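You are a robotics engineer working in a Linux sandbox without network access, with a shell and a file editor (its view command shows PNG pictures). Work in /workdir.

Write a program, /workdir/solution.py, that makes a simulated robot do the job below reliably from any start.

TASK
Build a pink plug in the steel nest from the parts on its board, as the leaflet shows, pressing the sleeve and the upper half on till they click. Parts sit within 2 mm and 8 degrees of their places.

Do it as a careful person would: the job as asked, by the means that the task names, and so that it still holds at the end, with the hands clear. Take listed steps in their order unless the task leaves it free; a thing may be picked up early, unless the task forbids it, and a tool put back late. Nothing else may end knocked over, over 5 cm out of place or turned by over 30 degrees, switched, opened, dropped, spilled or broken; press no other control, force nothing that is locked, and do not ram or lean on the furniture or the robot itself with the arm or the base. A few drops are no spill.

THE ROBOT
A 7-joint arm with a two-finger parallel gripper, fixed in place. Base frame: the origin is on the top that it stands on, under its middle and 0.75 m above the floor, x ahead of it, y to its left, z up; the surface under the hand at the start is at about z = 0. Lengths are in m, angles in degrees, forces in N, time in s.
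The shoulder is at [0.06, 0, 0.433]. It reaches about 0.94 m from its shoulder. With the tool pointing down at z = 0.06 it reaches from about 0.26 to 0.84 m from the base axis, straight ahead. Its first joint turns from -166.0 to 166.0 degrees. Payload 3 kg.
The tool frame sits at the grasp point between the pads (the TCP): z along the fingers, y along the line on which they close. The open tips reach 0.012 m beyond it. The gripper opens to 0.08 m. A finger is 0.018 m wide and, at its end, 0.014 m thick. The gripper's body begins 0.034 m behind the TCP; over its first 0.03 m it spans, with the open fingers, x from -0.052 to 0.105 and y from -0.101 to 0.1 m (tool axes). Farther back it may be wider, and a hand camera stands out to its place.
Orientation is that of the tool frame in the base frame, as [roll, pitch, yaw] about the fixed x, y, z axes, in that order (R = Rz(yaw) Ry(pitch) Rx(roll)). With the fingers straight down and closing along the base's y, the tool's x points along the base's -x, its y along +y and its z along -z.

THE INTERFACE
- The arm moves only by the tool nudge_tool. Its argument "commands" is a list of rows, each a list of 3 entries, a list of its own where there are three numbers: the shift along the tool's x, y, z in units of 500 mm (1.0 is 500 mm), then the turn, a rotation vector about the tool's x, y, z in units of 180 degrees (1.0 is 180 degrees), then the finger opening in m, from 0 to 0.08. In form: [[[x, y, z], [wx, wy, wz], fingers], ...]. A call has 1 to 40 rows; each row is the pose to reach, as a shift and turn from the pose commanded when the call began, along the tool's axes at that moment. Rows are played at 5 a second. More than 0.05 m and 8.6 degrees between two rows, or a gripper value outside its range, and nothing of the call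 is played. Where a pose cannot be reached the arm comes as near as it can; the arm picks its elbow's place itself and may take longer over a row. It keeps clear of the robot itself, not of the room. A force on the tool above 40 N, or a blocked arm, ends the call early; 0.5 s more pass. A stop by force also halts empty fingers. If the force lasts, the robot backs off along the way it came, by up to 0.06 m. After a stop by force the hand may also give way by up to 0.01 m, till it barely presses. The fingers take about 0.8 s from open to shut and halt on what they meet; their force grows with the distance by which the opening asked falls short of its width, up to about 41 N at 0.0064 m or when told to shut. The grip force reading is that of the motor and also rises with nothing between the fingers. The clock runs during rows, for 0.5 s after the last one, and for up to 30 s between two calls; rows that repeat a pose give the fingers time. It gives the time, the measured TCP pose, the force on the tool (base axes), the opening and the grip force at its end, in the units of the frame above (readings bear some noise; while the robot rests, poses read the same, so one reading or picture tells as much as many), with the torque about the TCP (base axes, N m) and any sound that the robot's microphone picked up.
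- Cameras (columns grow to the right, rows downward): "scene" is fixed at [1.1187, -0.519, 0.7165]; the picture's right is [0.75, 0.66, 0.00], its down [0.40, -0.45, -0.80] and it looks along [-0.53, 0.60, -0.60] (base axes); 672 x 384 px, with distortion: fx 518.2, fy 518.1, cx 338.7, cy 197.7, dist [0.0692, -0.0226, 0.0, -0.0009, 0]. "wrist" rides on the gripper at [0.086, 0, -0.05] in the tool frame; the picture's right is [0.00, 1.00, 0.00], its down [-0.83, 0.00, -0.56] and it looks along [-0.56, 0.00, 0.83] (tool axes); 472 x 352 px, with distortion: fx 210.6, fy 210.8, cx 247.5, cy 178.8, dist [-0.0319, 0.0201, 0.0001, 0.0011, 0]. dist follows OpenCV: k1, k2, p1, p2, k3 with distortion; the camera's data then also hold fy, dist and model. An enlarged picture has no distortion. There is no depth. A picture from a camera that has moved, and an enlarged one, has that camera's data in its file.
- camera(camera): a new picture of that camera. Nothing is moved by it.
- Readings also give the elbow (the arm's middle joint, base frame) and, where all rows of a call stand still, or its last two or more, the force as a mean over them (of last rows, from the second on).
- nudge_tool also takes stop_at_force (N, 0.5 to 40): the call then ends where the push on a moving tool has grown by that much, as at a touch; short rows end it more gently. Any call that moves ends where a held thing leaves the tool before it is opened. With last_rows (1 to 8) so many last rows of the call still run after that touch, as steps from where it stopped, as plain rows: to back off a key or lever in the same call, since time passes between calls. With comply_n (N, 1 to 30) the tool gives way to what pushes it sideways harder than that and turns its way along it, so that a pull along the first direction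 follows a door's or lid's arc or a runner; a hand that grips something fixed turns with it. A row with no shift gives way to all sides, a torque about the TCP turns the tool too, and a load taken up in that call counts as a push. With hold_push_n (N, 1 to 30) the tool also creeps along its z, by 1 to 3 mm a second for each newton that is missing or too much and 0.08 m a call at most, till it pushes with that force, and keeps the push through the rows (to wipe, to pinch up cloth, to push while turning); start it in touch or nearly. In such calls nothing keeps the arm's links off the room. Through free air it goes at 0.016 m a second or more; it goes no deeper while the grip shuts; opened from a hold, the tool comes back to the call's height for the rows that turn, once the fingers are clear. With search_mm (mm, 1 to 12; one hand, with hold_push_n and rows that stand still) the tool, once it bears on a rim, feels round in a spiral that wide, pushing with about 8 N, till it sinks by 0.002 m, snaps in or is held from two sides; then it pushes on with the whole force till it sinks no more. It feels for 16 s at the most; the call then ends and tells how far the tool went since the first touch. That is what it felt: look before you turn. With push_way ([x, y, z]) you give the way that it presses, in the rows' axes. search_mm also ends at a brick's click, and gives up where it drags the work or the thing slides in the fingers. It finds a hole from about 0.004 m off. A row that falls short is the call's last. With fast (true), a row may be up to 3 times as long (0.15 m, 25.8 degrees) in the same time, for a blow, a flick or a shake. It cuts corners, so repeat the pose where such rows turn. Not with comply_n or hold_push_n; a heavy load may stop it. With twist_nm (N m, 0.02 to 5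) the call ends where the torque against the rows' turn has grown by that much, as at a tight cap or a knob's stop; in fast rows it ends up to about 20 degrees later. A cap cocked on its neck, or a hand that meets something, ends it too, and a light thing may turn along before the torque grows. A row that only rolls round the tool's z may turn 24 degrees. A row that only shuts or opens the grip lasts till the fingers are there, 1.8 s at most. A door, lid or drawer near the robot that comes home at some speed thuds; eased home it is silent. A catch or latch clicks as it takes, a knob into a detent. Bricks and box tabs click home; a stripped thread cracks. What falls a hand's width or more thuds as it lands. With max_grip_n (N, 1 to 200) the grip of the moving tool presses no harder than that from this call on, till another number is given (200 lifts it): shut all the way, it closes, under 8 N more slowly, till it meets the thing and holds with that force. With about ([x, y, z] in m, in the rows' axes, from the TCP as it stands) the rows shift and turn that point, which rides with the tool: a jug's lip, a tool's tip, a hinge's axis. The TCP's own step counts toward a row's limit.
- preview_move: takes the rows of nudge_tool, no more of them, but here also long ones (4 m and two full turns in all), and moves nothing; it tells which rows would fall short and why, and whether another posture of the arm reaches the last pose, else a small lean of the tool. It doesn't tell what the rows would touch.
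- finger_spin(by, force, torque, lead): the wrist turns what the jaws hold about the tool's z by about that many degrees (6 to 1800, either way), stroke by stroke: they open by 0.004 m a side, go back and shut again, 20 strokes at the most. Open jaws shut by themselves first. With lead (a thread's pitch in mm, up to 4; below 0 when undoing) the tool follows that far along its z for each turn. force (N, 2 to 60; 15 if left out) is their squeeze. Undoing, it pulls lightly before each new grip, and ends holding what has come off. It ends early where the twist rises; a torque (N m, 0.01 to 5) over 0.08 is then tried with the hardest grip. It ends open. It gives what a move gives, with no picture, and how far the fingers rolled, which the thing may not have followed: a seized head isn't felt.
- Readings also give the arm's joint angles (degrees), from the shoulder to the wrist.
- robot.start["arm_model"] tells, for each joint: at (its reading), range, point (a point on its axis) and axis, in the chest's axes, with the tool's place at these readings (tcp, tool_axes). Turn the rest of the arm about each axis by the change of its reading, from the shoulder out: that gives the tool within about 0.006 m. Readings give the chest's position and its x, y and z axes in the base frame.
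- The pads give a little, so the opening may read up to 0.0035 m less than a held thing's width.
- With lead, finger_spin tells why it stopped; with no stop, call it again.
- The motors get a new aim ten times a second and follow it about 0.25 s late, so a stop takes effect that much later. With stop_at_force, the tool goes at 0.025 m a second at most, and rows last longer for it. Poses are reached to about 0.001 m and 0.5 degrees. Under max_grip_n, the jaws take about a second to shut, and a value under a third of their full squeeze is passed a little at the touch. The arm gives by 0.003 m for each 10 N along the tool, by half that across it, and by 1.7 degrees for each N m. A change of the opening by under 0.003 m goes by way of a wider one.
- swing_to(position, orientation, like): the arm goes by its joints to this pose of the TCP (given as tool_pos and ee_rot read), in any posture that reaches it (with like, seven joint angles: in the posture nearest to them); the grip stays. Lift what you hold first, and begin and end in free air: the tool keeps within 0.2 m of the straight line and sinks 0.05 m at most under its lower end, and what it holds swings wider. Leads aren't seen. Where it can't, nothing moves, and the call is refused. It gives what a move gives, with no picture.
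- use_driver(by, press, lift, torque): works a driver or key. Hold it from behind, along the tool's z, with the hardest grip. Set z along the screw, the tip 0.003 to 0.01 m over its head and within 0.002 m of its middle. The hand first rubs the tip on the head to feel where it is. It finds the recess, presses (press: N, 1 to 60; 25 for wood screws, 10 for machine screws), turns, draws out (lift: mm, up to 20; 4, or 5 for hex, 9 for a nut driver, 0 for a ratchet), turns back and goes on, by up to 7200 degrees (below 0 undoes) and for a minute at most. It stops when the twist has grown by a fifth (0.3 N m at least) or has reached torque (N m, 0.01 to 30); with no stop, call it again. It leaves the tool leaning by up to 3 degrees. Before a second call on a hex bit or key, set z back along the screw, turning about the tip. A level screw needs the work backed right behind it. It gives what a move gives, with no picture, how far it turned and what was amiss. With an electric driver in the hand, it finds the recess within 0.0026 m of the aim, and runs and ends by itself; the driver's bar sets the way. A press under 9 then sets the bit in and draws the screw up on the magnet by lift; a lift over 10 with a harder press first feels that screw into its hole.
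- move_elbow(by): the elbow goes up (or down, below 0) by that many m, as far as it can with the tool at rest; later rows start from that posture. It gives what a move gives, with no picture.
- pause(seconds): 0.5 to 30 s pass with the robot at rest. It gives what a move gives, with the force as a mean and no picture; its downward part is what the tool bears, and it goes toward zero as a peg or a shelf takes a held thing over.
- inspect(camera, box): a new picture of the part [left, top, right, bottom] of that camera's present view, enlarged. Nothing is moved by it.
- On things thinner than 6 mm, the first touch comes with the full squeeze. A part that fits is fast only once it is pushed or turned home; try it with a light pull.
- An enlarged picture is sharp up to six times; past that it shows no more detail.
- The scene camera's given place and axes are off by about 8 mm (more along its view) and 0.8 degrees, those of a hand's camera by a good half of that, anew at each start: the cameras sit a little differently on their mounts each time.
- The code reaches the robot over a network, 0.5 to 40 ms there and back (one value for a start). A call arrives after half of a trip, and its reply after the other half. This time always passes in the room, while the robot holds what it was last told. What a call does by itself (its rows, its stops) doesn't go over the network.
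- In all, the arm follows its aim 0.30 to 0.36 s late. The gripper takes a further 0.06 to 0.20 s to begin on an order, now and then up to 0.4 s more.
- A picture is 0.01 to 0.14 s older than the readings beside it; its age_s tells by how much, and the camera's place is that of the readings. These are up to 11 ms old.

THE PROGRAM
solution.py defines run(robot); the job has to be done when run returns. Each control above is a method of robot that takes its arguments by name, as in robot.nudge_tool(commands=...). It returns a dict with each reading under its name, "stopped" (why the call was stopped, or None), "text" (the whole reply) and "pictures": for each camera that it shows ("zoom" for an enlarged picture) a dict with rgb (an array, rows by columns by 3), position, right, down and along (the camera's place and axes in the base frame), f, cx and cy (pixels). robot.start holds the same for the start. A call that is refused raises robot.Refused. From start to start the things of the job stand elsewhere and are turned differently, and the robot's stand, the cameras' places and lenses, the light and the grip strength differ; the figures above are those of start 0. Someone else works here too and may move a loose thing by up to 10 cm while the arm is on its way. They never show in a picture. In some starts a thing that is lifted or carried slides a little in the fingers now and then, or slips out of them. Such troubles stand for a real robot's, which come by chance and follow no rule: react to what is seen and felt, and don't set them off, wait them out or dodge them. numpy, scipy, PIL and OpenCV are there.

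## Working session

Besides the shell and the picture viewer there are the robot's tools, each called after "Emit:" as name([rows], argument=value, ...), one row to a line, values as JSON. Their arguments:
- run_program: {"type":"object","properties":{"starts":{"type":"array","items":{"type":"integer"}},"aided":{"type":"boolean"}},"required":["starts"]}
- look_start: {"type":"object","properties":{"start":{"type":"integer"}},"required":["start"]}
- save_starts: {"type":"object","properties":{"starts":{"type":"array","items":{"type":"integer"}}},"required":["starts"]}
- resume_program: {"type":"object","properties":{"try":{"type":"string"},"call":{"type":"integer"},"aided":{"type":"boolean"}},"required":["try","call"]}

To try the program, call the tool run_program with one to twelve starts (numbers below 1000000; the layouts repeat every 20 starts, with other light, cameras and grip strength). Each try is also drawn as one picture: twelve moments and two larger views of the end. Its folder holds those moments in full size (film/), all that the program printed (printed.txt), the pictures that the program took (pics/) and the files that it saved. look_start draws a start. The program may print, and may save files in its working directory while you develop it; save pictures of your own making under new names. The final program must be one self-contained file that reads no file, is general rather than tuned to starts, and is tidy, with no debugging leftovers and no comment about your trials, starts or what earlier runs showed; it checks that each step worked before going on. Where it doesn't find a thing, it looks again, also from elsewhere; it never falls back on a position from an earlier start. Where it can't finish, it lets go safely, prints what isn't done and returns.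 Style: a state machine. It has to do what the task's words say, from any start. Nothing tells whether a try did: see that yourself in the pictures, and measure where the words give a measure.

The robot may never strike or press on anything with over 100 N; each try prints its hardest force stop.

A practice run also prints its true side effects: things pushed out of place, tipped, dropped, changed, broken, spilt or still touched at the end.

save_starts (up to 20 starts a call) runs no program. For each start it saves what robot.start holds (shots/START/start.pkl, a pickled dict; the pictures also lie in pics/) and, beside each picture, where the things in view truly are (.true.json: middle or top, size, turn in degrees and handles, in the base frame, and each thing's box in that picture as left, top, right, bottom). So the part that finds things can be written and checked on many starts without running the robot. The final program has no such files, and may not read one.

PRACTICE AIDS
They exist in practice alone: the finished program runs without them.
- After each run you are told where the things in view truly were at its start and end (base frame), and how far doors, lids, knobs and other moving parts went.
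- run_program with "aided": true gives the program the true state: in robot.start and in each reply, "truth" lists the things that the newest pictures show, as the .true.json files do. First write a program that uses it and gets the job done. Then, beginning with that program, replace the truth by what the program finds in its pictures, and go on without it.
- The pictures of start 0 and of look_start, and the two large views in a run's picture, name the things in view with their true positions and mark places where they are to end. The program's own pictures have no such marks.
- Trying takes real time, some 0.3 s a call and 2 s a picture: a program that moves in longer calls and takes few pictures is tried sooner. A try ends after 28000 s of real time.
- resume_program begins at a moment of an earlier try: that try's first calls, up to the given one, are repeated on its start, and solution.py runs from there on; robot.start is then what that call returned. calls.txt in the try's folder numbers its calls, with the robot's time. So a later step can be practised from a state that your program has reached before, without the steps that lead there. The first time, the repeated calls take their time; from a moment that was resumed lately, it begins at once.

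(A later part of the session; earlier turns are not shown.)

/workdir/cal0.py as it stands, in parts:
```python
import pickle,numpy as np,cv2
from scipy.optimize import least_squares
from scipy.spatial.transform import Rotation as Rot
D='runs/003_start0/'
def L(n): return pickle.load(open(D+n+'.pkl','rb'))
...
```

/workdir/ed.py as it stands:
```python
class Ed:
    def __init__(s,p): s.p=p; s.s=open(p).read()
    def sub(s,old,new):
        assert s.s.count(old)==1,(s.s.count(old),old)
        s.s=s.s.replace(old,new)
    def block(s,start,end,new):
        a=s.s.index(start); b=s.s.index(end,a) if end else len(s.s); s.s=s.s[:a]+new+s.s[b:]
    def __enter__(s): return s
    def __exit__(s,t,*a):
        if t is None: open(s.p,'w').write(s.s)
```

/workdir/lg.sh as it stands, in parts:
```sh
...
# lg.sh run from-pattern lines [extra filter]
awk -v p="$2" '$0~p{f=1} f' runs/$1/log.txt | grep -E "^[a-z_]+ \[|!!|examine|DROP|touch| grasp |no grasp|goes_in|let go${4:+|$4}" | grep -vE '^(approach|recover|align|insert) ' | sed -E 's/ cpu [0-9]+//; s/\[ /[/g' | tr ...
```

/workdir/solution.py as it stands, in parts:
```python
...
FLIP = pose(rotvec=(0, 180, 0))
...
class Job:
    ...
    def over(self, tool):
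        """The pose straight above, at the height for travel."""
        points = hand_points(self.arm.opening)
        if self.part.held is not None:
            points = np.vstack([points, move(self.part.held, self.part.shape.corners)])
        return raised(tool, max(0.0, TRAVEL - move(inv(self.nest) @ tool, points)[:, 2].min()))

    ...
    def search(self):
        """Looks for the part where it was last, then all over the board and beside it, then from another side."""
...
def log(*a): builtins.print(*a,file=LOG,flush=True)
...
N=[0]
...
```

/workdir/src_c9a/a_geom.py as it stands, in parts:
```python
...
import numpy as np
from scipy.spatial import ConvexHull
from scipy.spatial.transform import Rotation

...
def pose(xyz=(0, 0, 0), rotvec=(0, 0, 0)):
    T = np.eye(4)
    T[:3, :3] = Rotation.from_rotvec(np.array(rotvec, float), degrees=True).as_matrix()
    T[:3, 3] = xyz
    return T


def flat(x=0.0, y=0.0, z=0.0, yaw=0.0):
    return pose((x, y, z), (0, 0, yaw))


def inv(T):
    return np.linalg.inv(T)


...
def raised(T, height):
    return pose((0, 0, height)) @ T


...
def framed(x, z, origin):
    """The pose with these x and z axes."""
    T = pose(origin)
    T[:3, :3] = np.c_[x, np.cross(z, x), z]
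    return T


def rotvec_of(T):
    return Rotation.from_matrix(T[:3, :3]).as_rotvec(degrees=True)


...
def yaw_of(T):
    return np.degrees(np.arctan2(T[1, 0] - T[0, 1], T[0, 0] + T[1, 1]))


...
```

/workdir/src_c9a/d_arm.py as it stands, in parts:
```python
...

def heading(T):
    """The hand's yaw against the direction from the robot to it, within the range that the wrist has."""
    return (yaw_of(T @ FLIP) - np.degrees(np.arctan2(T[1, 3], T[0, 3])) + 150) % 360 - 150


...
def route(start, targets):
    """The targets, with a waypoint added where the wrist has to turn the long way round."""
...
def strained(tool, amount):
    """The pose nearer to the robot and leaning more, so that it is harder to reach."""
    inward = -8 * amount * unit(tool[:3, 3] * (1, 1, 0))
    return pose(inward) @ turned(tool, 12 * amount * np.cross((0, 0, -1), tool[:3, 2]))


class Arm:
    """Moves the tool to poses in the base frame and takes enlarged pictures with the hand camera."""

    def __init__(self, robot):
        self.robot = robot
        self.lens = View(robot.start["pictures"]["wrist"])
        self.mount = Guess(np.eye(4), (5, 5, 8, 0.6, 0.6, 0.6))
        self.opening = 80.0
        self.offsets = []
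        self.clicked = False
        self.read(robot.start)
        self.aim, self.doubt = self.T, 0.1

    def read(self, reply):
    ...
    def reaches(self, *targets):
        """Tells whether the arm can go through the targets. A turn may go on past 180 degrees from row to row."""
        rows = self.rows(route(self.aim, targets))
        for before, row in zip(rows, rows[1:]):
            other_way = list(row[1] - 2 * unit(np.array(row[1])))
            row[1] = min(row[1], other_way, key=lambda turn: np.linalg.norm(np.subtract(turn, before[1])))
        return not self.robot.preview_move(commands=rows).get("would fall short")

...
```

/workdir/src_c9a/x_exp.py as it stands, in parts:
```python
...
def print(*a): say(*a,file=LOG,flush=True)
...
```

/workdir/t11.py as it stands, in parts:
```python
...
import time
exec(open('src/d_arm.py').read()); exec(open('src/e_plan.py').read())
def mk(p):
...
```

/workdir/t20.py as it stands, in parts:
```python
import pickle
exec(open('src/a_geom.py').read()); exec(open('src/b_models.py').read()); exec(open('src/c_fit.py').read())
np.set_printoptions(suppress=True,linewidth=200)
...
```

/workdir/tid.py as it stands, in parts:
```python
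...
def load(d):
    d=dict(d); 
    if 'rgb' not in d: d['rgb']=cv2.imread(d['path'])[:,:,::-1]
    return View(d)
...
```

```bash
cd /workdir && awk '/^carry \[lower/{f=1} f' runs/046_start55/log.txt | sed -E 's/ cpu [0-9]+//' | tr -s ' ' | cut -c1-200 | uniq | head -120
```

```text
carry [lower half] call 32 t 38.6 [ 16 31 -11 165 -19 -17 -65]
 held 3 [ 0.13 0.06 -2.98 0.89 -0.69 0.33] 0.91 bite -0.84 gap 26.7 vs seat 
 call 35 40.6 F [-1.2, -1.0, 0.7] z 0.0665 gap 0.0087 None stopped in row 6: the held thing left the tool; the commande
!! lower half, carry: it has slipped out of the fingers
recover [lower half] call 35 t 40.6 [ 8 31 -2 152 -22 -2 -62]
approach [lower half] call 37 t 43.4 [ 7 29 -2 153 -22 -1 -62]
search [lower half] call 37 t 43.4 [ 7 29 -2 153 -22 -1 -62]
 see 4 nest [ 0.38 -0.29 -0. 0. 0. 0.01] 0.77
 examine [-85. -10. 3.] -> [ -84.78 -9.83 8.61 -7.99 -174.03 -1.22] tilt 174 698 0.68
review [lower half] call 52 t 58.0 [ 22 25 3 159 20 -4 4]
grasp [lower half] call 52 t 58.0 [ 22 25 3 159 20 -4 4]
 grasp 55.6 axis [0. 1. 0.] 42.7 direct False open 52.7 [-88.16 -9.56 14.33 -0.39 -20. -5.32]
 SHORT call 54 row 4 (row 4: joint 6 at its end (1 is at the shoulder); short by 0.001 m and 0.0 degrees) [0.3775, 0.0807, 0.0726] [12.2, 35.5, 8.0, 164.1, 17.1, -32.8, 6.1]
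 SHORT call 55 row 1 (row 1: joint 6 at its end (1 is at the shoulder); short by 0.005 m and 1.0 degrees) [0.3769, 0.0795, 0.0725] [12.1, 35.6, 7.9, 164.2, 17.0, -33.0, 6.0]
 SHORT call 56 row 1 (row 1: joint 6 at its end (1 is at the shoulder); short by 0.004 m and 1.0 degrees) [0.3762, 0.0784, 0.0724] [12.0, 35.6, 7.9, 164.3, 16.8, -33.2, 6.0]
 SHORT call 57 row 1 (row 1: joint 6 at its end (1 is at the shoulder); short by 0.004 m and 2.0 degrees) [0.3762, 0.0785, 0.0724] [20.2, 35.2, -1.4, 164.8, 7.4, -32.4, 15.7]
 SHORT call 58 row 1 (row 1: joint 6 at its end (1 is at the shoulder); short by 0.004 m and 2.0 degrees) [0.3767, 0.0773, 0.0735] [24.2, 35.3, -5.8, 165.1, 3.4, -32.8, 19.9]
 SHORT call 59 row 1 (row 1: joint 6 at its end (1 is at the shoulder); short by 0.004 m and 2.0 degrees) [0.3766, 0.0769, 0.0733] [26.6, 35.5, -8.4, 165.1, 1.1, -32.7, 23.0]
!! lower half, grasp: the arm fell short
recover [lower half] call 59 t 79.1 [ 27 36 -8 165 1 -33 23]
approach [lower half] call 61 t 81.9 [ 27 33 -9 166 1 -32 23]
search [lower half] call 61 t 81.9 [ 27 33 -9 166 1 -32 23]
 see 5 nest [-0.23 -0. 0. 0. 0. -0.02] 0.77
 examine [-85. -10. 3.] -> [ -84.57 -9.95 8.78 -7.98 -174.07 -0.86] tilt 174 732 0.7
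review [lower half] call 76 t 95.1 [ 20 25 1 160 0 -4 20]
grasp [lower half] call 76 t 95.1 [ 20 25 1 160 0 -4 20]
 preview row 6 (row 6: the arm would meet the robot's body; short by 0.03 m and 0.0 degrees; another posture of the arm
 grasp 56.4 axis [0. 1. 0.] 42.7 direct False open 52.7 [-86.48 -9.8 13.96 -0.16 -9.99 -5.28]
 see 6 low [ -83.62 -9.75 8.06 -7.88 -176.18 0.45] 0.64
 SHORT call 82 row 1 (row 1: joint 6 at its end (1 is at the shoulder); short by 0.002 m and 2.0 degrees) [0.3747, 0.0598, 0.0336] [17.5, 43.0, -4.1, 160.4, 0.5, -32.6, 19.9]
 SHORT call 83 row 1 (row 1: joint 6 at its end (1 is at the shoulder); short by 0.003 m and 3.0 degrees) [0.3747, 0.0598, 0.0335] [17.5, 43.0, -4.1, 160.4, 0.5, -32.5, 19.9]
 SHORT call 84 row 1 (row 1: joint 6 at its end (1 is at the shoulder); short by 0.003 m and 3.0 degrees) [0.3747, 0.0598, 0.0335] [17.5, 43.0, -4.1, 160.4, 0.5, -32.6, 19.9]
 SHORT call 85 row 3 (row 3: joint 6 at its end (1 is at the shoulder); short by 0.003 m and 3.0 degrees) [0.3759, 0.0604, 0.0344] [22.4, 43.1, -8.7, 160.3, -3.8, -32.3, 25.0]
 SHORT call 86 row 1 (row 1: joint 6 at its end (1 is at the shoulder); short by 0.004 m and 2.0 degrees) [0.376, 0.0604, 0.0344] [21.5, 43.0, -7.7, 160.3, -2.6, -32.3, 23.7]
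 SHORT call 87 row 1 (row 1: joint 6 at its end (1 is at the shoulder); short by 0.004 m and 2.0 degrees) [0.3759, 0.0604, 0.0344] [22.1, 43.3, -7.9, 160.4, -2.0, -33.0, 23.7]
 SHORT call 88 row 3 (row 3: joint 6 at its end (1 is at the shoulder); short by 0.001 m and 0.0 degrees) [0.3759, 0.0604, 0.0344] [22.1, 43.3, -7.9, 160.4, -2.0, -33.0, 23.7]
!! lower half, grasp: a finger met something
recover [lower half] call 88 t 121.1 [ 22 43 -8 160 -2 -33 24]
approach [lower half] call 90 t 123.9 [ 23 36 -9 164 -2 -29 23]
search [lower half] call 90 t 123.9 [ 23 36 -9 164 -2 -29 23]
 see 7 nest [-0.03 0.08 -0. -0. 0. -0.04] 0.77
 examine [-85. -10. 3.] -> [ -85.07 -9.95 8.08 -8.29 -179.61 -0.09] tilt 180 836 0.77
review [lower half] call 105 t 137.1 [ 20 25 0 160 -1 -5 21]
grasp [lower half] call 105 t 137.1 [ 20 25 0 160 -1 -5 21]
 preview row 6 (row 6: the arm would meet the robot's body; short by 0.025 m and 0.0 degrees; another posture of the ar
 preview row 7 (row 7: the arm would meet the robot's body; short by 0.01 m and 0.0 degrees; another posture of the arm
 grasp 57.6 axis [0. 1. 0.] 42.7 direct False open 52.7 [-89.44 -9.55 13.92 -45.24 2.02 168.92]
 SHORT call 109 row 21 (row 21: joint 6 at its end (1 is at the shoulder); short by 0.003 m and 8.0 degrees) [0.3737, 0.0738, 0.0702] [60.7, 45.2, -37.6, 164.3, -19.5, -33.9, -84.6]
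 SHORT call 110 row 1 (row 1: joint 6 at its end (1 is at the shoulder); short by 0.003 m and 8.0 degrees) [0.3736, 0.074, 0.0702] [60.7, 45.2, -37.6, 164.3, -19.5, -33.9, -84.5]
 SHORT call 111 row 1 (row 1: joint 6 at its end (1 is at the shoulder); short by 0.003 m and 8.0 degrees) [0.3736, 0.074, 0.0702] [60.7, 45.2, -37.6, 164.3, -19.5, -33.9, -84.5]
 SHORT call 112 row 1 (row 1: joint 6 at its end (1 is at the shoulder); short by 0.004 m and 8.0 degrees) [0.3736, 0.074, 0.0702] [60.7, 45.2, -37.6, 164.3, -19.5, -33.9, -84.5]
 SHORT call 113 row 1 (row 1: joint 6 at its end (1 is at the shoulder); short by 0.003 m and 8.0 degrees) [0.3736, 0.074, 0.0702] [60.7, 45.2, -37.6, 164.3, -19.5, -33.9, -84.5]
 SHORT call 114 row 1 (row 1: joint 6 at its end (1 is at the shoulder); short by 0.003 m and 8.0 degrees) [0.3736, 0.074, 0.0702] [60.7, 45.2, -37.6, 164.3, -19.5, -33.9, -84.5]
!! lower half, grasp: the arm fell short
recover [lower half] call 114 t 161.6 [ 61 45 -38 164 -20 -34 -84]
 SHORT call 115 row 1 (row 1: joint 6 at its end (1 is at the shoulder); short by 0.004 m and 0.0 degrees) [0.3736, 0.074, 0.0702] [60.7, 45.2, -37.6, 164.3, -19.5, -33.9, -84.5]
 SHORT call 116 row 1 (row 1: joint 6 at its end (1 is at the shoulder); short by 0.004 m and 0.0 degrees) [0.3736, 0.074, 0.0702] [60.7, 45.2, -37.6, 164.3, -19.5, -33.9, -84.5]
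 SHORT call 117 row 1 (row 1: joint 6 at its end (1 is at the shoulder); short by 0.004 m and 0.0 degrees) [0.3736, 0.074, 0.0702] [60.7, 45.2, -37.6, 164.3, -19.5, -33.9, -84.5]
approach [lower half] call 119 t 167.0 [ 58 42 -35 166 -15 -32 -90]
search [lower half] call 119 t 167.0 [ 58 42 -35 166 -15 -32 -90]
 ELBOW [ 51. 25. -37. 141. 39. 24. -19.] [ 44. 22. -30. 142. 32. 22. -14.] [0. 0.1 0. ]
 see 8 nest [-0.02 0. -0. -0. 0. 0.04] 0.76
 ELBOW [ 32. 29. -13. 147. 52. 8. -32.] [ 20. 28. -4. 149. 33. 4. -17.] [ 0.1 -0.1 -0.2]
 ELBOW [ -2. 25. 9. 161. 33. -7. -26.] [ -2. 25. 9. 161. 33. -7. -26.] [0.1 0.1 0.1]
 ELBOW [ 25. 25. 5. 157. 41. -3. -12.] [ 25. 25. 5. 157. 41. -3. -12.] [ 0. -0.1 0. ]
 examine [-85. -10. 3.] -> [ -84.55 -9.98 8.54 -7.98 -174.07 -1.04] tilt 174 746 0.71
review [lower half] call 138 t 187.6 [ 25 25 5 157 41 -3 -12]
grasp [lower half] call 138 t 187.6 [ 25 25 5 157 41 -3 -12]
 preview row 6 (row 6: the arm would meet the robot's body; short by 0.032 m and 0.0 degrees; another posture of the ar
 preview row 7 (row 7: the arm would meet the robot's body; short by 0.014 m and 0.0 degrees; another posture of the ar
 grasp 56.7 axis [0. 1. 0.] 42.7 direct False open 52.7 [-87.93 -9.7 14.25 -30.35 0.77 172.08]
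drag [lower half] call 141 t 187.6 [ 25 25 5 157 41 -3 -12]
 call 146 216.1 F [-0.1, -0.6, -0.5] z 0.0293 gap 0.0001 None stopped in row 12: the force on the tool changed by as much 
 touch [-84.94 -9.91 22.19 -0.03 0.02 0. ] at [-84.87 -9.66 20.46 -0.03 -0.08 -0.04] [-0.1 -0.6 -0.5]
 call 147 217.4 F [-0.78, -0.16, 3.17] z 0.0293 gap 0.0001 None 
 call 148 219.5 F [0.43, -1.84, 3.23] z 0.0293 gap 0.0001 None 
 ELBOW [ 6. 32. 14. 160. 35. -13. -17.] [ 6. 32. 14. 160. 35. -13. -17.] [ 0. -0.1 -0.1]
search [lower half] call 151 t 223.4 [ 6 32 14 160 35 -13 -17]
 see 9 nest [-0.1 -0. 0. -0. 0. -0.06] 0.78
 ELBOW [ 22. 28. -5. 149. 36. 4. -18.] [ 22. 28. -5. 149. 36. 4. -18.] [0. 0.1 0.2]
 ELBOW [ -1. 25. 10. 161. 37. -7. -29.] [ -1. 25. 10. 161. 37. -7. -29.] [0.2 0.1 0.1]
 ELBOW [ 26. 26. 4. 157. 44. -3. -13.] [ 26. 26. 4. 157. 44. -3. -13.] [ 0. -0.1 0.1]
 examine [-86. -7. 3.] -> [ -85.9 -6.1 8.79 -7.33 -174.04 -1. ] tilt 174 728 0.7
review [lower half] call 169 t 240.2 [ 26 26 4 157 44 -3 -13]
grasp [lower half] call 169 t 240.2 [ 26 26 4 157 44 -3 -13]
 preview row 6 (row 6: the arm would meet the robot's body; short by 0.03 m and 0.0 degrees; another posture of the arm
 preview row 7 (row 7: the arm would meet the robot's body; short by 0.012 m and 0.0 degrees; another posture of the ar
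 grasp 56.7 axis [0. 1. 0.] 42.7 direct False open 52.7 [-89.28 -5.85 14.24 -30.42 0.66 172.49]
 SHORT call 173 row 22 (row 22: joint 6 at its end (1 is at the shoulder); short by 0.001 m and 3.0 degrees) [0.3731, 0.0733, 0.0686] [46.8, 40.4, -27.2, 164.6, -13.2, -33.5, -109.9]
 SHORT call 174 row 1 (row 1: joint 6 at its end (1 is at the shoulder); short by 0.002 m and 6.0 degrees) [0.3732, 0.0732, 0.0685] [46.8, 40.4, -27.2, 164.6, -13.2, -33.5, -109.8]
 SHORT call 175 row 1 (row 1: joint 6 at its end (1 is at the shoulder); short by 0.002 m and 6.0 degrees) [0.3732, 0.0732, 0.0686] [46.8, 40.4, -27.2, 164.6, -13.2, -33.5, -109.8]
 SHORT call 176 row 1 (row 1: joint 6 at its end (1 is at the shoulder); short by 0.003 m and 5.0 degrees) [0.3731, 0.0731, 0.0686] [37.1, 37.9, -16.2, 165.0, -0.6, -33.0, -123.4]
 SHORT call 177 row 1 (row 1: joint 6 at its end (1 is at the shoulder); short by 0.003 m and 4.0 degrees) [0.3741, 0.0727, 0.0698] [35.0, 37.2, -14.0, 165.0, 2.1, -32.5, -127.9]
 SHORT call 178 row 1 (row 1: joint 6 at its end (1 is at the shoulder); short by 0.003 m and 4.0 degrees) [0.3741, 0.0728, 0.0698] [37.2, 37.6, -15.5, 165.0, 1.7, -32.5, -127.0]
!! lower half, grasp: the arm fell short
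recover [lower half] call 178 t 264.7 [ 37 38 -16 165 2 -32 -127]
approach [lower half] call 180 t 267.5 [ 38 36 -16 166 2 -32 -128]
search [lower half] call 180 t 267.5 [ 38 36 -16 166 2 -32 -128]
 ELBOW [ 66. 32. -50. 139. 54. 30. -29.] [ 42. 22. -29. 142. 31. 22. -14.] [-0.1 -0.1 0.1]
 see 10 nest [ 0.2 0.02 -0. -0. 0. 0.04] 0.76
 ELBOW [ 31. 29. -11. 147. 51. 7. -30.] [ 18. 27. -3. 150. 28. 3. -12.] [-0.1 -0.1 0. ]
 ELBOW [ -1. 24. 8. 162. 27. -7. -20.] [ -1. 24. 8. 162. 27. -7. -20.] [0. 0.1 0. ]
 ELBOW [ 23. 26. 5. 158. 35. -4. -7.] [ 23. 26. 5. 158. 35. -4. -7.] [0. 0. 0.1]
 examine [-87. -7. 3.] -> [ -86.15 -6.2 8.75 -7.21 -174.06 -1.16] tilt 174 730 0.7
review [lower half] call 199 t 289.4 [ 23 26 5 158 35 -4 -7]
grasp [lower half] call 199 t 289.4 [ 23 26 5 158 35 -4 -7]
 preview row 6 (row 6: the arm would meet the robot's body; short by 0.032 m and 0.0 degrees; another posture of the ar
 preview row 7 (row 7: the arm would meet the robot's body; short by 0.013 m and 0.0 degrees; another posture of the ar
 grasp 57.1 axis [0. 1. 0.] 42.7 direct False open 52.7 [-86.55 -6.21 13.56 0.52 -0.01 -4.77]
 see 11 low [ -85.1 -6.2 7.63 -7. -175.93 0.17] 0.63
 call 207 314.8 F [-0.41, -0.56, 1.13] z 0.0217 gap 0.0529 None stopped in row 12: the force on the tool changed by as much 
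 ELBOW [ 6. 32. 13. 160. 31. -15. -9.] [ 6. 32. 13. 160. 31. -15. -9.] [-0.1 0. -0.1]
carry [lower half] call 211 t 320.7 [ 6 32 13 160 31 -15 -9]
!! lower half, carry: it is not seen between the fingers
recover [lower half] call 212 t 320.7 [ 6 32 13 160 31 -15 -9]
 ELBOW [ 6. 30. 13. 161. 32. -14. -9.] [ 6. 30. 13. 161. 32. -14. -9.] [0. 0. 0.]
set_down [lower half] call 215 t 324.8 [ 6 30 13 161 32 -14 -9]
!! lower half, set_down: there is no place to lay it
recover [lower half] call 215 t 324.8 [ 6 30 13 161 32 -14 -9]
 ELBOW [ 7. 28. 12. 162. 32. -12. -9.] [ 7. 28. 12. 162. 32. -12. -9.] [0. 0.1 0. ]
```

```bash
cd /workdir && awk '/DROP upper/{f=1} f' runs/046_start60/log.txt | sed -E 's/ cpu [0-9]+//' | tr -s ' ' | cut -c1-200 | uniq | head -70
```

```text
DROP upper half 0.65 0 [-30. 14. 66.]
carry [upper half] call 259 t 322.8 [ 9 29 -2 152 -25 -2 -57]
!! upper half, carry: the fingers do not hold it
recover [upper half] call 260 t 322.8 [ 9 29 -2 152 -25 -2 -57]
 ELBOW [ 8. 28. -1. 153. -25. -1. -58.] [ 8. 28. -1. 153. -25. -1. -58.] [ 0. -0.1 0. ]
approach [upper half] call 263 t 326.6 [ 8 28 -1 153 -25 -1 -58]
search [upper half] call 263 t 326.6 [ 8 28 -1 153 -25 -1 -58]
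 see 67 nest [ 0.19 0.05 -0. -0. 0. 0.1 ] 0.77
 examine [-29. 12. 17.] -> [-33.74 13.79 29.35 -4.88 135.09 1.78] tilt 45 932 0.79
grasp [upper half] call 278 t 341.4 [ 23 27 0 150 12 3 11]
 grasp 6.6 axis [0. 1. 0.] 42.7 direct True open 52.7 [-37.56 13.55 38.02 0.9 -29.97 4.02]
 SHORT call 280 row 5 (row 5: joint 6 at its end (1 is at the shoulder); short by 0.008 m and 4.0 degrees) [0.4302, 0.1053, 0.0801] [21.8, 35.9, -0.9, 158.4, 9.7, -32.5, 9.4]
 SHORT call 281 row 1 (row 1: joint 6 at its end (1 is at the shoulder); short by 0.003 m and 1.0 degrees) [0.4306, 0.105, 0.0801] [21.7, 35.9, -1.0, 158.3, 9.6, -32.4, 9.4]
 SHORT call 282 row 1 (row 1: joint 6 at its end (1 is at the shoulder); short by 0.003 m and 1.0 degrees) [0.4309, 0.1037, 0.0801] [21.5, 35.9, -1.0, 158.4, 9.4, -32.5, 9.3]
 SHORT call 283 row 1 (row 1: joint 6 at its end (1 is at the shoulder); short by 0.003 m and 2.0 degrees) [0.4306, 0.1034, 0.0801] [29.2, 36.2, -9.9, 158.6, 0.3, -32.2, 19.1]
 SHORT call 284 row 1 (row 1: joint 6 at its end (1 is at the shoulder); short by 0.006 m and 4.0 degrees) [0.4308, 0.1034, 0.08] [29.2, 36.3, -9.9, 158.6, 0.3, -32.2, 19.0]
 SHORT call 285 row 1 (row 1: joint 6 at its end (1 is at the shoulder); short by 0.007 m and 3.0 degrees) [0.4308, 0.1034, 0.08] [29.2, 36.3, -9.9, 158.6, 0.3, -32.2, 19.0]
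!! upper half, grasp: the arm fell short
recover [upper half] call 285 t 359.7 [ 29 36 -10 159 0 -32 19]
approach [upper half] call 287 t 362.5 [ 29 34 -10 160 0 -31 19]
search [upper half] call 287 t 362.5 [ 29 34 -10 160 0 -31 19]
 see 68 nest [-0.05 0.02 0. 0. 0. -0.02] 0.76
 examine [ 2. 27. 26.] -> [ 6.2 15.74 34.11 -56.98 -114.68 26.4 ] tilt 54 93 0.4
 examine [ 26. -35. 17.] -> [ 28.04 -33.53 20.3 -102.58 -127.92 -2.88] tilt 16 -155 0.25
 examine [-33. -19. 18.] -> [-36.08 -21.98 28.6 113.05 110.03 16.22] tilt 24 -10 0.34
 examine [-31. 13. 18.] -> [-27.53 13.99 23.04 1.47 -44.36 4.04] tilt 136 424 0.5
 examine [-2. -1. 33.] -> [ -2.73 12.09 27.28 -27.47 -115.62 16.12] tilt 62 1 0.35
 examine [29. 28. 17.] -> [ 28.22 26.54 13.59 123.5 122.6 7.08] tilt 8 -67 0.29
 examine [-7. 19. 32.] -> [ -5.85 7.6 40.74 -162.54 -33.16 -48.64] tilt 33 -24 0.34
 examine [-107. 30. 14.] -> [-113.52 42.82 9.74 -12.02 -161.7 20.39] tilt 22 -119 0.27
 examine [-137. 41. 3.] -> [-118.41 39.17 -0.26 -19.07 -120.83 10.13] tilt 58 -167 0.24
 examine [-139. 6. 3.] -> [-123.37 -7.3 -13.25 -22.54 -140.99 4.62] tilt 37 -358 0.0
 examine [-139. -60. 3.] -> [-143.12 -61.43 6.89 -117.5 -118.85 -7.67] tilt 14 -315 0.18
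 examine: known part
 examine [135. 60. 3.] -> [136.46 62.15 1.9 127.74 123.42 -1.65] tilt 3 -183 0.25
 examine [109. 47. 3.] -> [ 129.51 30.78 7.07 88.17 -135.63 33.39] tilt 28 -327 0.19
 examine [ 92. -36. 3.] -> [ 75.66 -35.9 3.37 126.45 123.45 1.97] tilt 4 -349 0.09
 examine [147. 51. 3.] -> [143.71 53.98 -0.13 176.13 -3.38 18.1 ] tilt 12 -214 0.2
 ELBOW [ -7. 24. 9. 164. 25. -9. -24.] [ -7. 24. 9. 164. 25. -9. -24.] [0. 0. 0.]
 examine: known part
 ELBOW [ -2. 25. 5. 159. 26. -5. -23.] [ -2. 25. 5. 159. 26. -5. -23.] [-0.1 0. 0. ]
 ELBOW [ -2. 25. 18. 169. 29. -15. -15.] [ -2. 25. 18. 169. 29. -15. -15.] [ 0.1 -0.1 0. ]
 examine: known part
 ELBOW [ -1. 25. 4. 158. 26. -4. -24.] [ -1. 25. 4. 158. 26. -4. -24.] [0.1 0. 0. ]
 ELBOW [ -1. 25. 4. 158. 26. -4. -24.] [ -1. 25. 4. 158. 26. -4. -24.] [0. 0. 0.]
 examine: known part
 ELBOW [ -4. 25. 7. 161. 26. -6. -24.] [ -4. 25. 7. 161. 26. -6. -24.] [0.1 0.1 0.1]
 ELBOW [ -6. 26. 19. 171. 29. -17. -16.] [ -6. 26. 19. 171. 29. -17. -16.] [ 0. -0.1 0.1]
 examine: known part
 examine [101. 86. -6.] -> [ 60.88 69.78 52.66 -125.88 -119.66 -38.25] tilt 25 -114 0.26
 examine: known part
 preview row 2, 3, 4, 5 (row 2: joint 4 at its end (1 is at the shoulder); short by 0.042 m and 0.0 degrees; another po
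 preview row 2, 3, 4, 5 (row 2: joint 4 at its end (1 is at the shoulder); short by 0.015 m and 0.0 degrees; another po
 preview row 3 (row 3: joint 4 at its end (1 is at the shoulder); short by 0.003 m and 0.0 degrees; another posture of 
 ELBOW [ 17. 25. 13. 161. 43. -8. -15.] [ 17. 25. 13. 161. 43. -8. -15.] [0.1 0. 0.2]
 ELBOW [ -8. 28. 26. 174. 32. -23. -14.] [-11. 29. 30. 174. 37. -23. -19.] [0.1 0.1 0. ]
 ELBOW [ 16. 28. 29. 165. 55. -17. -11.] [ 21. 26. 24. 167. 44. -16. -1.] [ 0.1 -0.1 0.1]
 examine: known part
 ELBOW [ 9. 25. 13. 164. 34. -10. -13.] [ 9. 25. 13. 164. 34. -10. -13.] [-0.1 0. 0. ]
 ELBOW [-18. 29. 27. 175. 32. -24. -24.] [-18. 29. 27. 175. 32. -24. -24.] [ 0.1 -0.1 0.1]
 SHORT call 650 row 1 (row 1: joint 4 at its end (1 is at the shoulder); short by 0.0 m and 0.0 degrees) [0.2893, 0.0115, 0.0887] [-17.7, 28.7, 26.9, 174.9, 32.1, -24.2, -23.8]
 SHORT call 651 row 1 (row 1: joint 4 at its end (1 is at the shoulder); short by 0.006 m and 0.0 degrees) [0.2893, 0.0115, 0.0887] [-17.7, 28.7, 26.9, 174.9, 32.1, -24.2, -23.8]
 SHORT call 652 row 1 (row 1: joint 4 at its end (1 is at the shoulder); short by 0.006 m and 0.0 degrees) [0.2893, 0.0115, 0.0887] [-17.7, 28.7, 26.9, 174.9, 32.1, -24.2, -23.8]
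 ELBOW [ 2. 32. 39. 165. 61. -22. -23.] [ 14. 26. 25. 170. 38. -18. -2.] [0.1 0.1 0.1]
 examine: known part
 ELBOW [ 25. 25. 4. 157. 38. -3. -9.] [ 25. 25. 4. 157. 38. -3. -9.] [-0.1 -0.1 -0.1]
 ELBOW [ -0. 26. 20. 171. 31. -18. -12.] [ -0. 26. 20. 171. 31. -17. -12.] [0.2 0.1 0.1]
 ELBOW [ 25. 26. 18. 164. 45. -11. -4.] [ 24. 26. 18. 164. 45. -11. -4.] [ 0. -0.1 0. ]
 examine [-155. 52. 3.] -> [-145.17 53.98 -1.26 -0.43 -179.13 -6.91] tilt 4 -180 0.2
 ELBOW [ 17. 36. -15. 128. 29. 18. -24.] [ 4. 35. -5. 130. 10. 16. -10.] [0. 0.2 0.1]
```

```bash
cd /workdir && python3 - <<'E'
import pickle,glob
s=pickle.load(open('shots/55/start.pkl','rb'))
print(s.keys()); 
import json
print(json.dumps(s['arm_model'],indent=0).replace('\n',' '))
print(s['joint angles'],s['tool_pos'],s['ee_rot'],s['chest position'],s['chest axes'])
E
grep -n preview runs/046_start60/calls.txt | sed -n 1,3p | cut -c1-400; grep -E "^ *27[6-9]|^ *28[0-1]" runs/046_start60/calls.txt | head -8 | cut -c1-600
```

```text
dict_keys(['stopped', 'text', 't', 'tool_pos', 'ee_rot', 'ft_force', 'moment', 'finger_gap', 'gripper_force', 'joint angles', 'elbow', 'chest position', 'chest axes', 'pictures', 'arm_model'])
{ "at": [ -27.29, -18.5, 0.28, 159.09, 0.14, 39.41, -27.13 ], "range": [ [ -164.0, 164.0 ], [ -99.0, 99.0 ], [ -164.0, 164.0 ], [ 6.0, 174.0 ], [ -164.0, 164.0 ], [ -33.0, 179.0 ], [ -209.0, 119.0 ] ], "point": [ [ 0.06, 0.0, 0.0 ], [ 0.06, 0.0, 0.0 ], [ -0.0291, 0.046, 0.2997 ], [ 0.0406, 0.0104, 0.3259 ], [ 0.3144, -0.1296, 0.0816 ], [ 0.3144, -0.1296, 0.0816 ], [ 0.3927, -0.1697, -0.0254 ] ], "axis": [ [ 0.0, 0.0, 1.0 ], [ 0.4584, 0.8887, 0.0 ], [ -0.2819, 0.1454, 0.9484 ], [ 0.4543, 0.8908, -0.0016 ], [ 0.565, -0.2895, -0.7727 ], [ 0.456, 0.89, 0.0 ], [ 0.0, 0.0, -1.0 ] ], "slides": [ false, false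, false, false, false, false, false ], "tcp": [ 0.3927, -0.1697, -0.1254 ], "tool_axes": [ [ -1.0, 0.0, 0.0 ], [ 0.0, 1.0, 0.0 ], [ 0.0, 0.0, -1.0 ] ] }
[-27.3, -18.5, 0.3, 159.1, 0.1, 39.4, -27.1] [0.3927, -0.1697, 0.3073] [180.0, 0.0, 180.0] [-0.0, 0.0, 0.4328] [[1.0, 0.0, 0.0], [0.0, 1.0, 0.0], [0.0, 0.0, 1.0]]
6:6 3.8 s preview_move
13:13 9.5 s preview_move
16:16 13.2 s preview_move
276 339.1 s preview_move
277 341.4 s nudge_tool
278 341.4 s inspect
279 352.9 s preview_move
280 355.4 s nudge_tool
281 356.3 s nudge_tool
2760 4959.1 s inspect
2761 4959.1 s preview_move
```

```bash
cd /workdir && python3 - <<'E'
from ed import Ed
with Ed('src/a_geom.py') as e:
    e.sub('from scipy.spatial import ConvexHull\n','from scipy.optimize import least_squares\nfrom scipy.spatial import ConvexHull\n')
with Ed('src/d_arm.py') as e:
    e.sub('''class Arm:
''','''class Joints:
    """The arm's model, held to the postures with the elbow up and the wrist not turned over."""

    def __init__(self, start):
        model = {name: np.array(values, float) for name, values in start["arm_model"].items()}
        self.chest = framed(*np.array(start["chest axes"])[::2], 1000 * np.array(start["chest position"]))
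        self.tool = framed(*model["tool_axes"][::2], 1000 * model["tcp"])
        self.at, self.points, self.axes, self.range = model["at"], 1000 * model["point"], model["axis"], model["range"]
        self.range[[2, 4, 6]] = (-10, 10), (-88, 88), (-360, 360)

    def tool_at(self, angles):
        T = self.chest
        turns = Rotation.from_rotvec(self.axes * (angles - self.at)[:, None], degrees=True).as_matrix()
        for point, turn in zip(self.points, turns):
            T = T @ np.block([[turn, (point - turn @ point)[:, None]], [0, 0, 0, 1]])
        return T @ self.tool

    def reach(self, tool):
        def miss(angles):
            step = inv(tool) @ self.tool_at(angles)
            return np.r_[step[:3, 3], 3 * rotvec_of(step)]
        starts = [(bearing(tool), 30, 0, 150, 0, bend, -heading(tool)) for bend in (-15, 15)]
        return any(least_squares(miss, start, bounds=self.range.T, max_nfev=25).cost < 1 for start in starts)


class Arm:
''')
    e.sub('''def heading(T):
    """The hand's yaw against the direction from the robot to it, within the range that the wrist has."""
    return (yaw_of(T @ FLIP) - np.degrees(np.arctan2(T[1, 3], T[0, 3])) + 150) % 360 - 150
''','''def bearing(T):
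    return np.degrees(np.arctan2(T[1, 3], T[0, 3]))


def heading(T):
    """The hand's yaw against the direction from the robot to it, within the range that the wrist has."""
    return (yaw_of(T @ FLIP) - bearing(T) + 150) % 360 - 150
''')
E
./build.sh a_geom b_models c_fit d_arm e_plan f_job && cat > t30.py <<'E'
import pickle,time,re,glob
exec(open('solution.py').read())
s=pickle.load(open('shots/55/start.pkl','rb'))
J=Joints(s)
np.set_printoptions(suppress=True,precision=1,linewidth=200)
T=J.tool_at(np.array([12.2, 35.5, 8.0, 164.1, 17.1, -32.8, 6.1])); print(T[:3,3],rotvec_of(T@FLIP),heading(T))
T=J.tool_at(np.array([37.1, 37.9, -16.2, 165.0, -0.6, -33.0, -123.4])); print(T[:3,3],rotvec_of(T@FLIP),heading(T))
nest=flat(460,70,9)
for v in ([-88.16,-9.56,14.33,-0.39,-20,-5.32],[-86.48,-9.8,13.96,-0.16,-9.99,-5.28],[-89.44,-9.55,13.92,-45.24,2.02,168.92],[-87.93,-9.7,14.25,-30.35,0.77,172.08],[-86.55,-6.21,13.56,0.52,-0.01,-4.77],[-37.56,13.55,38.02,0.9,-29.97,4.02],[-37.56,13.55,38.02,0.9,-19.97,4.02]):
    T=nest@pose(v[:3],v[3:])@FLIP
    t=time.time(); print(v,J.reach(T),J.reach(raised(T,40)),J.reach(strained(raised(T,-3),1)),round(time.time()-t,2))
# all direct grasps of earlier runs
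seen=set()
for d in sorted(glob.glob('runs/04[2-4]_start*'))+sorted(glob.glob('runs/03[5-9]_start*')):
    try: L=open(d+'/log.txt').read()
    except: continue
    m=re.search(r'mount \[.*\] nest \[(.*)\]',L)
    if not m: continue
    v=[float(x) for x in m[1].split()]; N=pose(v[:3],v[3:]); key=(round(v[0]/20),round(v[1]/20))
    if key in seen: continue
    seen.add(key); print(d,v)
    for m in re.finditer(r'grasp ([\d.]+) axis (\[.*?\]) ([\d.]+) direct (\w+) open [\d.]+ \[(.*)\]',L):
        v=[float(x) for x in m[5].split()]; T=N@pose(v[:3],v[3:])@FLIP
        r=(J.reach(T),J.reach(strained(raised(T,-3),1)),J.reach(strained(raised(T,40),1)))
        if not all(r): print('   ',m[1],m[3],m[4],v,r)
E
python3 t30.py
```

```text
[377.4  80.5  72.3] [ -0.1 -13.   -3.3] -15.399691693181069
[373.4  73.5  68.6] [-19.8   0.1 148. ] 137.96240618865932
[-88.16, -9.56, 14.33, -0.39, -20, -5.32] False False False 0.27
[-86.48, -9.8, 13.96, -0.16, -9.99, -5.28] False False False 0.24
[-89.44, -9.55, 13.92, -45.24, 2.02, 168.92] False False False 0.28
[-87.93, -9.7, 14.25, -30.35, 0.77, 172.08] False False False 0.29
[-86.55, -6.21, 13.56, 0.52, -0.01, -4.77] False False False 0.3
[-37.56, 13.55, 38.02, 0.9, -29.97, 4.02] False False False 0.29
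[-37.56, 13.55, 38.02, 0.9, -19.97, 4.02] False False False 0.25
runs/042_start41 [461.06, 69.97, 8.96, -0.02, -0.01, -0.02]
    0.6 27.3 True [-115.0, -22.4, 23.76, 0.0, -0.0, 90.0] (False, False, False)
    0.6 27.3 True [-115.1, -22.83, 23.93, -0.08, 0.03, 90.05] (False, False, True)
    0.5 27.3 True [-115.0, 42.4, 23.76, -0.0, -0.0, 90.0] (False, False, True)
    0.5 27.3 True [-115.1, 42.13, 23.99, 0.04, -0.03, 90.04] (False, False, True)
runs/042_start44 [460.86, 70.15, 9.13, 0.01, 0.03, 0.04]
    0.6 27.3 True [-115.0, -22.4, 23.76, 0.0, -0.0, 90.0] (False, False, False)
    0.6 27.3 True [-115.09, -22.65, 23.8, -0.05, 0.05, 90.0] (False, False, False)
    0.5 27.3 True [-115.0, 42.4, 23.76, 0.0, -0.0, 90.0] (False, False, True)
    0.5 27.3 True [-114.84, 41.86, 23.89, 0.03, -0.02, 89.99] (True, False, True)
runs/042_start51 [268.77, -241.0, 8.91, 0.12, -0.02, -44.98]
    6.4 42.7 True [-112.52, -26.59, 27.23, -15.63, -0.14, -179.19] (True, False, False)
    6.2 42.7 True [-112.9, 38.31, 26.89, -15.63, -0.04, -179.25] (False, True, True)
runs/042_start52 [275.14, 374.12, 8.83, 0.05, 0.05, 45.25]
    4.5 42.7 True [-115.0, -26.4, 27.21, 0.0, 0.0, 180.0] (False, False, True)
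    4.5 42.7 True [-114.89, -26.16, 27.51, 0.14, -0.07, -179.95] (False, False, True)
    0.5 27.3 True [-115.0, 42.4, 23.76, 0.0, -0.0, 90.0] (False, False, True)
    0.5 27.3 True [-114.79, 42.24, 24.43, 0.01, -0.02, 89.97] (False, False, True)
runs/042_start62 [409.68, 19.31, 9.02, 0.06, 0.05, 0.06]
    0.7 27.3 True [-115.0, -22.4, 23.76, 0.0, -0.0, 90.0] (True, True, False)
    0.7 27.3 True [-115.19, -22.76, 23.77, -0.07, 0.03, 89.98] (True, True, False)
runs/042_start70 [339.73, -240.6, 9.11, 0.14, -0.01, -45.11]
    0.6 27.3 True [-115.0, -22.4, 23.76, 0.0, -0.0, 90.0] (True, False, True)
    0.6 27.3 True [-114.85, -23.26, 24.02, -0.03, 0.01, 90.03] (True, False, True)
    0.5 27.3 True [-115.0, 42.4, 23.76, 0.0, -0.0, 90.0] (False, True, True)
    0.5 27.3 True [-115.0, 41.53, 24.18, 0.07, -0.06, 90.05] (True, False, True)
runs/038_start2 [410.69, 19.44, 9.15, 0.06, 0.02, -0.0]
```

```bash
cd /workdir && cat > t31.py <<'E'
import pickle,time,re,glob
exec(open('solution.py').read())
s=pickle.load(open('shots/55/start.pkl','rb'))
J=Joints(s)
np.set_printoptions(suppress=True,precision=1,linewidth=200)
nest=flat(460,70,9)
for v in ([-115.0, -22.4, 23.76, 0.0, -0.0, 90.0],[-86.55,-6.21,13.56,0.52,-0.01,-4.77],[-37.56,13.55,38.02,0.9,-19.97,4.02],[-37.56,13.55,38.02,0.9,-29.97,4.02]):
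    tool=nest@pose(v[:3],v[3:])@FLIP
    def miss(angles):
        step = inv(tool) @ J.tool_at(angles)
        return np.r_[step[:3, 3], 3 * rotvec_of(step)]
    for bend in (-15,15):
      for method in ('trf','dogbox'):
        st=np.array((bearing(tool), 30, 0, 150, 0, bend, -heading(tool)))
        r=least_squares(miss,st,bounds=J.range.T,method=method,ftol=1e-3)
        print(method,miss(st),r.x,round(r.cost,2),r.nfev)
E
python3 t31.py
```

```text
trf [ -14.  -161.3  -71.3   44.6   -6.2   -0. ] [  9.5  38.7  -0.  162.4  -0.1 -21.1 -80.5] 0.0 394
dogbox [ -14.  -161.3  -71.3   44.6   -6.2   -0. ] [  9.2  38.7   0.4 162.4   0.8 -21.1 -81.2] 0.0 6
trf [  0.6 -55.2 -25.8 -44.6   6.2  -0. ] [  9.5  38.7  -0.1 162.4  -0.1 -21.1 -80.4] 0.0 419
dogbox [  0.6 -55.2 -25.8 -44.6   6.2  -0. ] [  9.2  38.7   0.4 162.4   0.7 -21.1 -81.1] 0.0 6
trf [-129.2   23.7  -81.3   -9.7  -43.6   -0.2] [ 10.4  40.3   0.5 157.1  -0.7 -17.5  16.2] 0.0 226
dogbox [-129.2   23.7  -81.3   -9.7  -43.6   -0.2] [ 10.1  40.3   1.  157.1   0.4 -17.5  15.3] 0.0 6
trf [-25.4  -3.5 -36.   12.8  43.5   0.2] [ 10.3  40.3   0.6 157.1  -0.3 -17.5  15.9] 0.0 471
dogbox [-25.4  -3.5 -36.   12.8  43.5   0.2] [ 10.   40.3   1.2 157.1   0.8 -17.5  14.9] 0.0 6
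trf [-94.3  -1.6 -26.4  -4.9  15.3   0.9] [ 23.5  41.7  -7.4 156.1  -0.1 -33.   14.9] 79.26 36
dogbox [-94.3  -1.6 -26.4  -4.9  15.3   0.9] [ 22.7  41.6  -6.9 156.1  -0.4 -33.   14.6] 79.74 25
trf [ 21.1 -15.  -20.    6.1 104.6  -0.9] [ 23.4  41.7  -7.3 156.1  -0.1 -33.   14.8] 79.26 18
dogbox [ 21.1 -15.  -20.    6.1 104.6  -0.9] [ 20.3  41.5  -4.7 156.1   1.1 -33.   12.2] 81.3 50
trf [-97.5  -1.9  -9.6  -5.9  45.3   1.5] [ 30.4  41.9 -10.  155.7   5.9 -33.   15.4] 781.35 21
dogbox [-97.5  -1.9  -9.6  -5.9  45.3   1.5] [ 30.5  41.9 -10.  155.7   6.  -33.   15.4] 781.29 6
trf [ 17.4 -15.1 -23.3   4.9 134.6  -1.5] [ 30.3  41.8 -10.  155.8   5.7 -33.   15.3] 781.58 13
dogbox [ 17.4 -15.1 -23.3   4.9 134.6  -1.5] [ 25.5  41.1  -8.4 156.    1.4 -33.   14.8] 810.55 27
```

```bash
cd /workdir && python3 - <<'E'
from ed import Ed
with Ed('src/d_arm.py') as e:
    e.sub('''        starts = [(bearing(tool), 30, 0, 150, 0, bend, -heading(tool)) for bend in (-15, 15)]
        return any(least_squares(miss, start, bounds=self.range.T, max_nfev=25).cost < 1 for start in starts)
''','''        starts = [(bearing(tool), 30, 0, 150, 0, bend, -heading(tool)) for bend in (-15, 15)]
        return any(least_squares(miss, q, bounds=self.range.T, method="dogbox", max_nfev=20).cost < 1 for q in starts)
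''')
E
./build.sh a_geom b_models c_fit d_arm e_plan f_job && python3 t30.py
```

```text
[377.4  80.5  72.3] [ -0.1 -13.   -3.3] -15.399691693181069
[373.4  73.5  68.6] [-19.8   0.1 148. ] 137.96240618865932
[-88.16, -9.56, 14.33, -0.39, -20, -5.32] False False False 0.22
[-86.48, -9.8, 13.96, -0.16, -9.99, -5.28] False True False 0.19
[-89.44, -9.55, 13.92, -45.24, 2.02, 168.92] False False False 0.21
[-87.93, -9.7, 14.25, -30.35, 0.77, 172.08] False False False 0.26
[-86.55, -6.21, 13.56, 0.52, -0.01, -4.77] True True True 0.03
[-37.56, 13.55, 38.02, 0.9, -29.97, 4.02] False False False 0.17
[-37.56, 13.55, 38.02, 0.9, -19.97, 4.02] False False False 0.21
runs/042_start41 [461.06, 69.97, 8.96, -0.02, -0.01, -0.02]
runs/042_start44 [460.86, 70.15, 9.13, 0.01, 0.03, 0.04]
runs/042_start51 [268.77, -241.0, 8.91, 0.12, -0.02, -44.98]
runs/042_start52 [275.14, 374.12, 8.83, 0.05, 0.05, 45.25]
runs/042_start62 [409.68, 19.31, 9.02, 0.06, 0.05, 0.06]
    0.7 27.3 True [-115.0, -22.4, 23.76, 0.0, -0.0, 90.0] (True, True, False)
    0.7 27.3 True [-115.19, -22.76, 23.77, -0.07, 0.03, 89.98] (True, True, False)
runs/042_start70 [339.73, -240.6, 9.11, 0.14, -0.01, -45.11]
runs/038_start2 [410.69, 19.44, 9.15, 0.06, 0.02, -0.0]
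```

```bash
cd /workdir && python3 - <<'E'
from ed import Ed
with Ed('src/d_arm.py') as e:
    e.sub('''    """The arm's model, held to the postures with the elbow up and the wrist not turned over."""
''','''    """The arm's model. It tells whether the wrist bends far enough for a pose, with the elbow up and without
    turning over; a preview also counts on postures that the arm does not get into."""
''')
    e.sub('''        self.at, self.points, self.axes, self.range = model["at"], 1000 * model["point"], model["axis"], model["range"]
        self.range[[2, 4, 6]] = (-10, 10), (-88, 88), (-360, 360)
''','''        self.at, self.points, self.axes = model["at"], 1000 * model["point"], model["axis"]
        self.range = np.outer((360, 360, 10, 360, 88, 360, 360), (-1.0, 1.0))
        self.range[5] = model["range"][5]
''')
    e.sub('''        self.robot = robot
        self.lens''','''        self.robot, self.model = robot, Joints(robot.start)
        self.lens''')
    e.sub('''        rows = self.rows(route(self.aim, targets))
''','''        if not all(self.model.reach(T) for T in targets[::-1]):
            return False
        rows = self.rows(route(self.aim, targets))
''')
E
./build.sh a_geom b_models c_fit d_arm e_plan f_job && python3 t30.py | tail -9; ls runs/046_start60/pics | wc -l;  ls runs/046_start60/pics | sed -n 140,170p | tr '\n' ' '; ls runs/046_start55/pics | head -40 | tr '\n' ' '; cat mont.py; du -sh runs; df -h /workdir | tail -1
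```

```text
[-37.56, 13.55, 38.02, 0.9, -29.97, 4.02] False False False 0.18
[-37.56, 13.55, 38.02, 0.9, -19.97, 4.02] False False False 0.21
runs/042_start41 [461.06, 69.97, 8.96, -0.02, -0.01, -0.02]
runs/042_start44 [460.86, 70.15, 9.13, 0.01, 0.03, 0.04]
runs/042_start51 [268.77, -241.0, 8.91, 0.12, -0.02, -44.98]
runs/042_start52 [275.14, 374.12, 8.83, 0.05, 0.05, 45.25]
runs/042_start62 [409.68, 19.31, 9.02, 0.06, 0.05, 0.06]
runs/042_start70 [339.73, -240.6, 9.11, 0.14, -0.01, -45.11]
runs/038_start2 [410.69, 19.44, 9.15, 0.06, 0.02, -0.0]
3022
1131_zoom.png 1134_zoom.json 1134_zoom.png 1137_zoom.json 1137_zoom.png 1140_zoom.json 1140_zoom.png 1143_zoom.json 1143_zoom.png 1146_zoom.json 1146_zoom.png 1149_zoom.json 1149_zoom.png 1152_zoom.json 1152_zoom.png 1155_zoom.json 1155_zoom.png 1158_zoom.json 1158_zoom.png 115_zoom.json 115_zoom.png 1162_zoom.json 1162_zoom.png 1165_zoom.json 1165_zoom.png 1168_zoom.json 1168_zoom.png 1171_zoom.json 1171_zoom.png 1174_zoom.json 1174_zoom.png 000_scene.json 000_scene.png 000_wrist.json 000_wrist.png 003_wrist.json 003_wrist.png 004_zoom.json 004_zoom.png 005_zoom.json 005_zoom.png 009_zoom.json 009_zoom.png 010_zoom.json 010_zoom.png 012_zoom.json 012_zoom.png 013_zoom.json 013_zoom.png 017_zoom.json 017_zoom.png 021_zoom.json 021_zoom.png 024_zoom.json 024_zoom.png 029_zoom.json 029_zoom.png 039_zoom.json 039_zoom.png 047_zoom.json 047_zoom.png 050_zoom.json 050_zoom.png 054_zoom.json 054_zoom.png 057_zoom.json 057_zoom.png 060_zoom.json 060_zoom.png 075_zoom.json 075_zoom.png import sys,cv2,numpy as np
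def mont(files,out,cols=2,scale=1.0):
    ims=[cv2.imread(f) if isinstance(f,str) else f for f in files]
    ims=[cv2.resize(i,None,fx=scale,fy=scale,interpolation=cv2.INTER_CUBIC) for i in ims]
    h=max(i.shape[0] for i in ims); w=max(i.shape[1] for i in ims)
    rows=(len(ims)+cols-1)//cols
    a=np.zeros((rows*h,cols*w,3),np.uint8)
    for k,i in enumerate(ims):
        a[k//cols*h:k//cols*h+i.shape[0],k%cols*w:k%cols*w+i.shape[1]]=i
    cv2.imwrite(out,a)
if __name__=='__main__':
    mont(sys.argv[4:],sys.argv[1],int(sys.argv[2]),float(sys.argv[3]))
3.0G	runs
/dev/vda        252G  4.8G   77G   6% /
```

```bash
cd /workdir && ls runs/046_start60/pics | grep png | sort -n | awk -F_ '$1>=260 && $1<=310' | tr '\n' ' '; echo; python3 mont.py m_a.png 3 0.6 $(for n in $(ls runs/046_start60/pics | grep png | sort -n | awk -F_ '$1>=264 && $1<=298'); do echo runs/046_start60/pics/$n; done) runs/046_start55/pics/047_zoom.png runs/046_start55/pics/050_zoom.png; python3 -c "
import cv2; print(cv2.imread('/workdir/m_a.png').shape)"
```

```text
260_zoom.png 261_zoom.png 264_zoom.png 267_zoom.png 270_zoom.png 274_zoom.png 277_zoom.png 281_zoom.png 294_zoom.png 301_zoom.png 304_zoom.png 307_zoom.png 310_zoom.png 
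(633, 849, 3)
```

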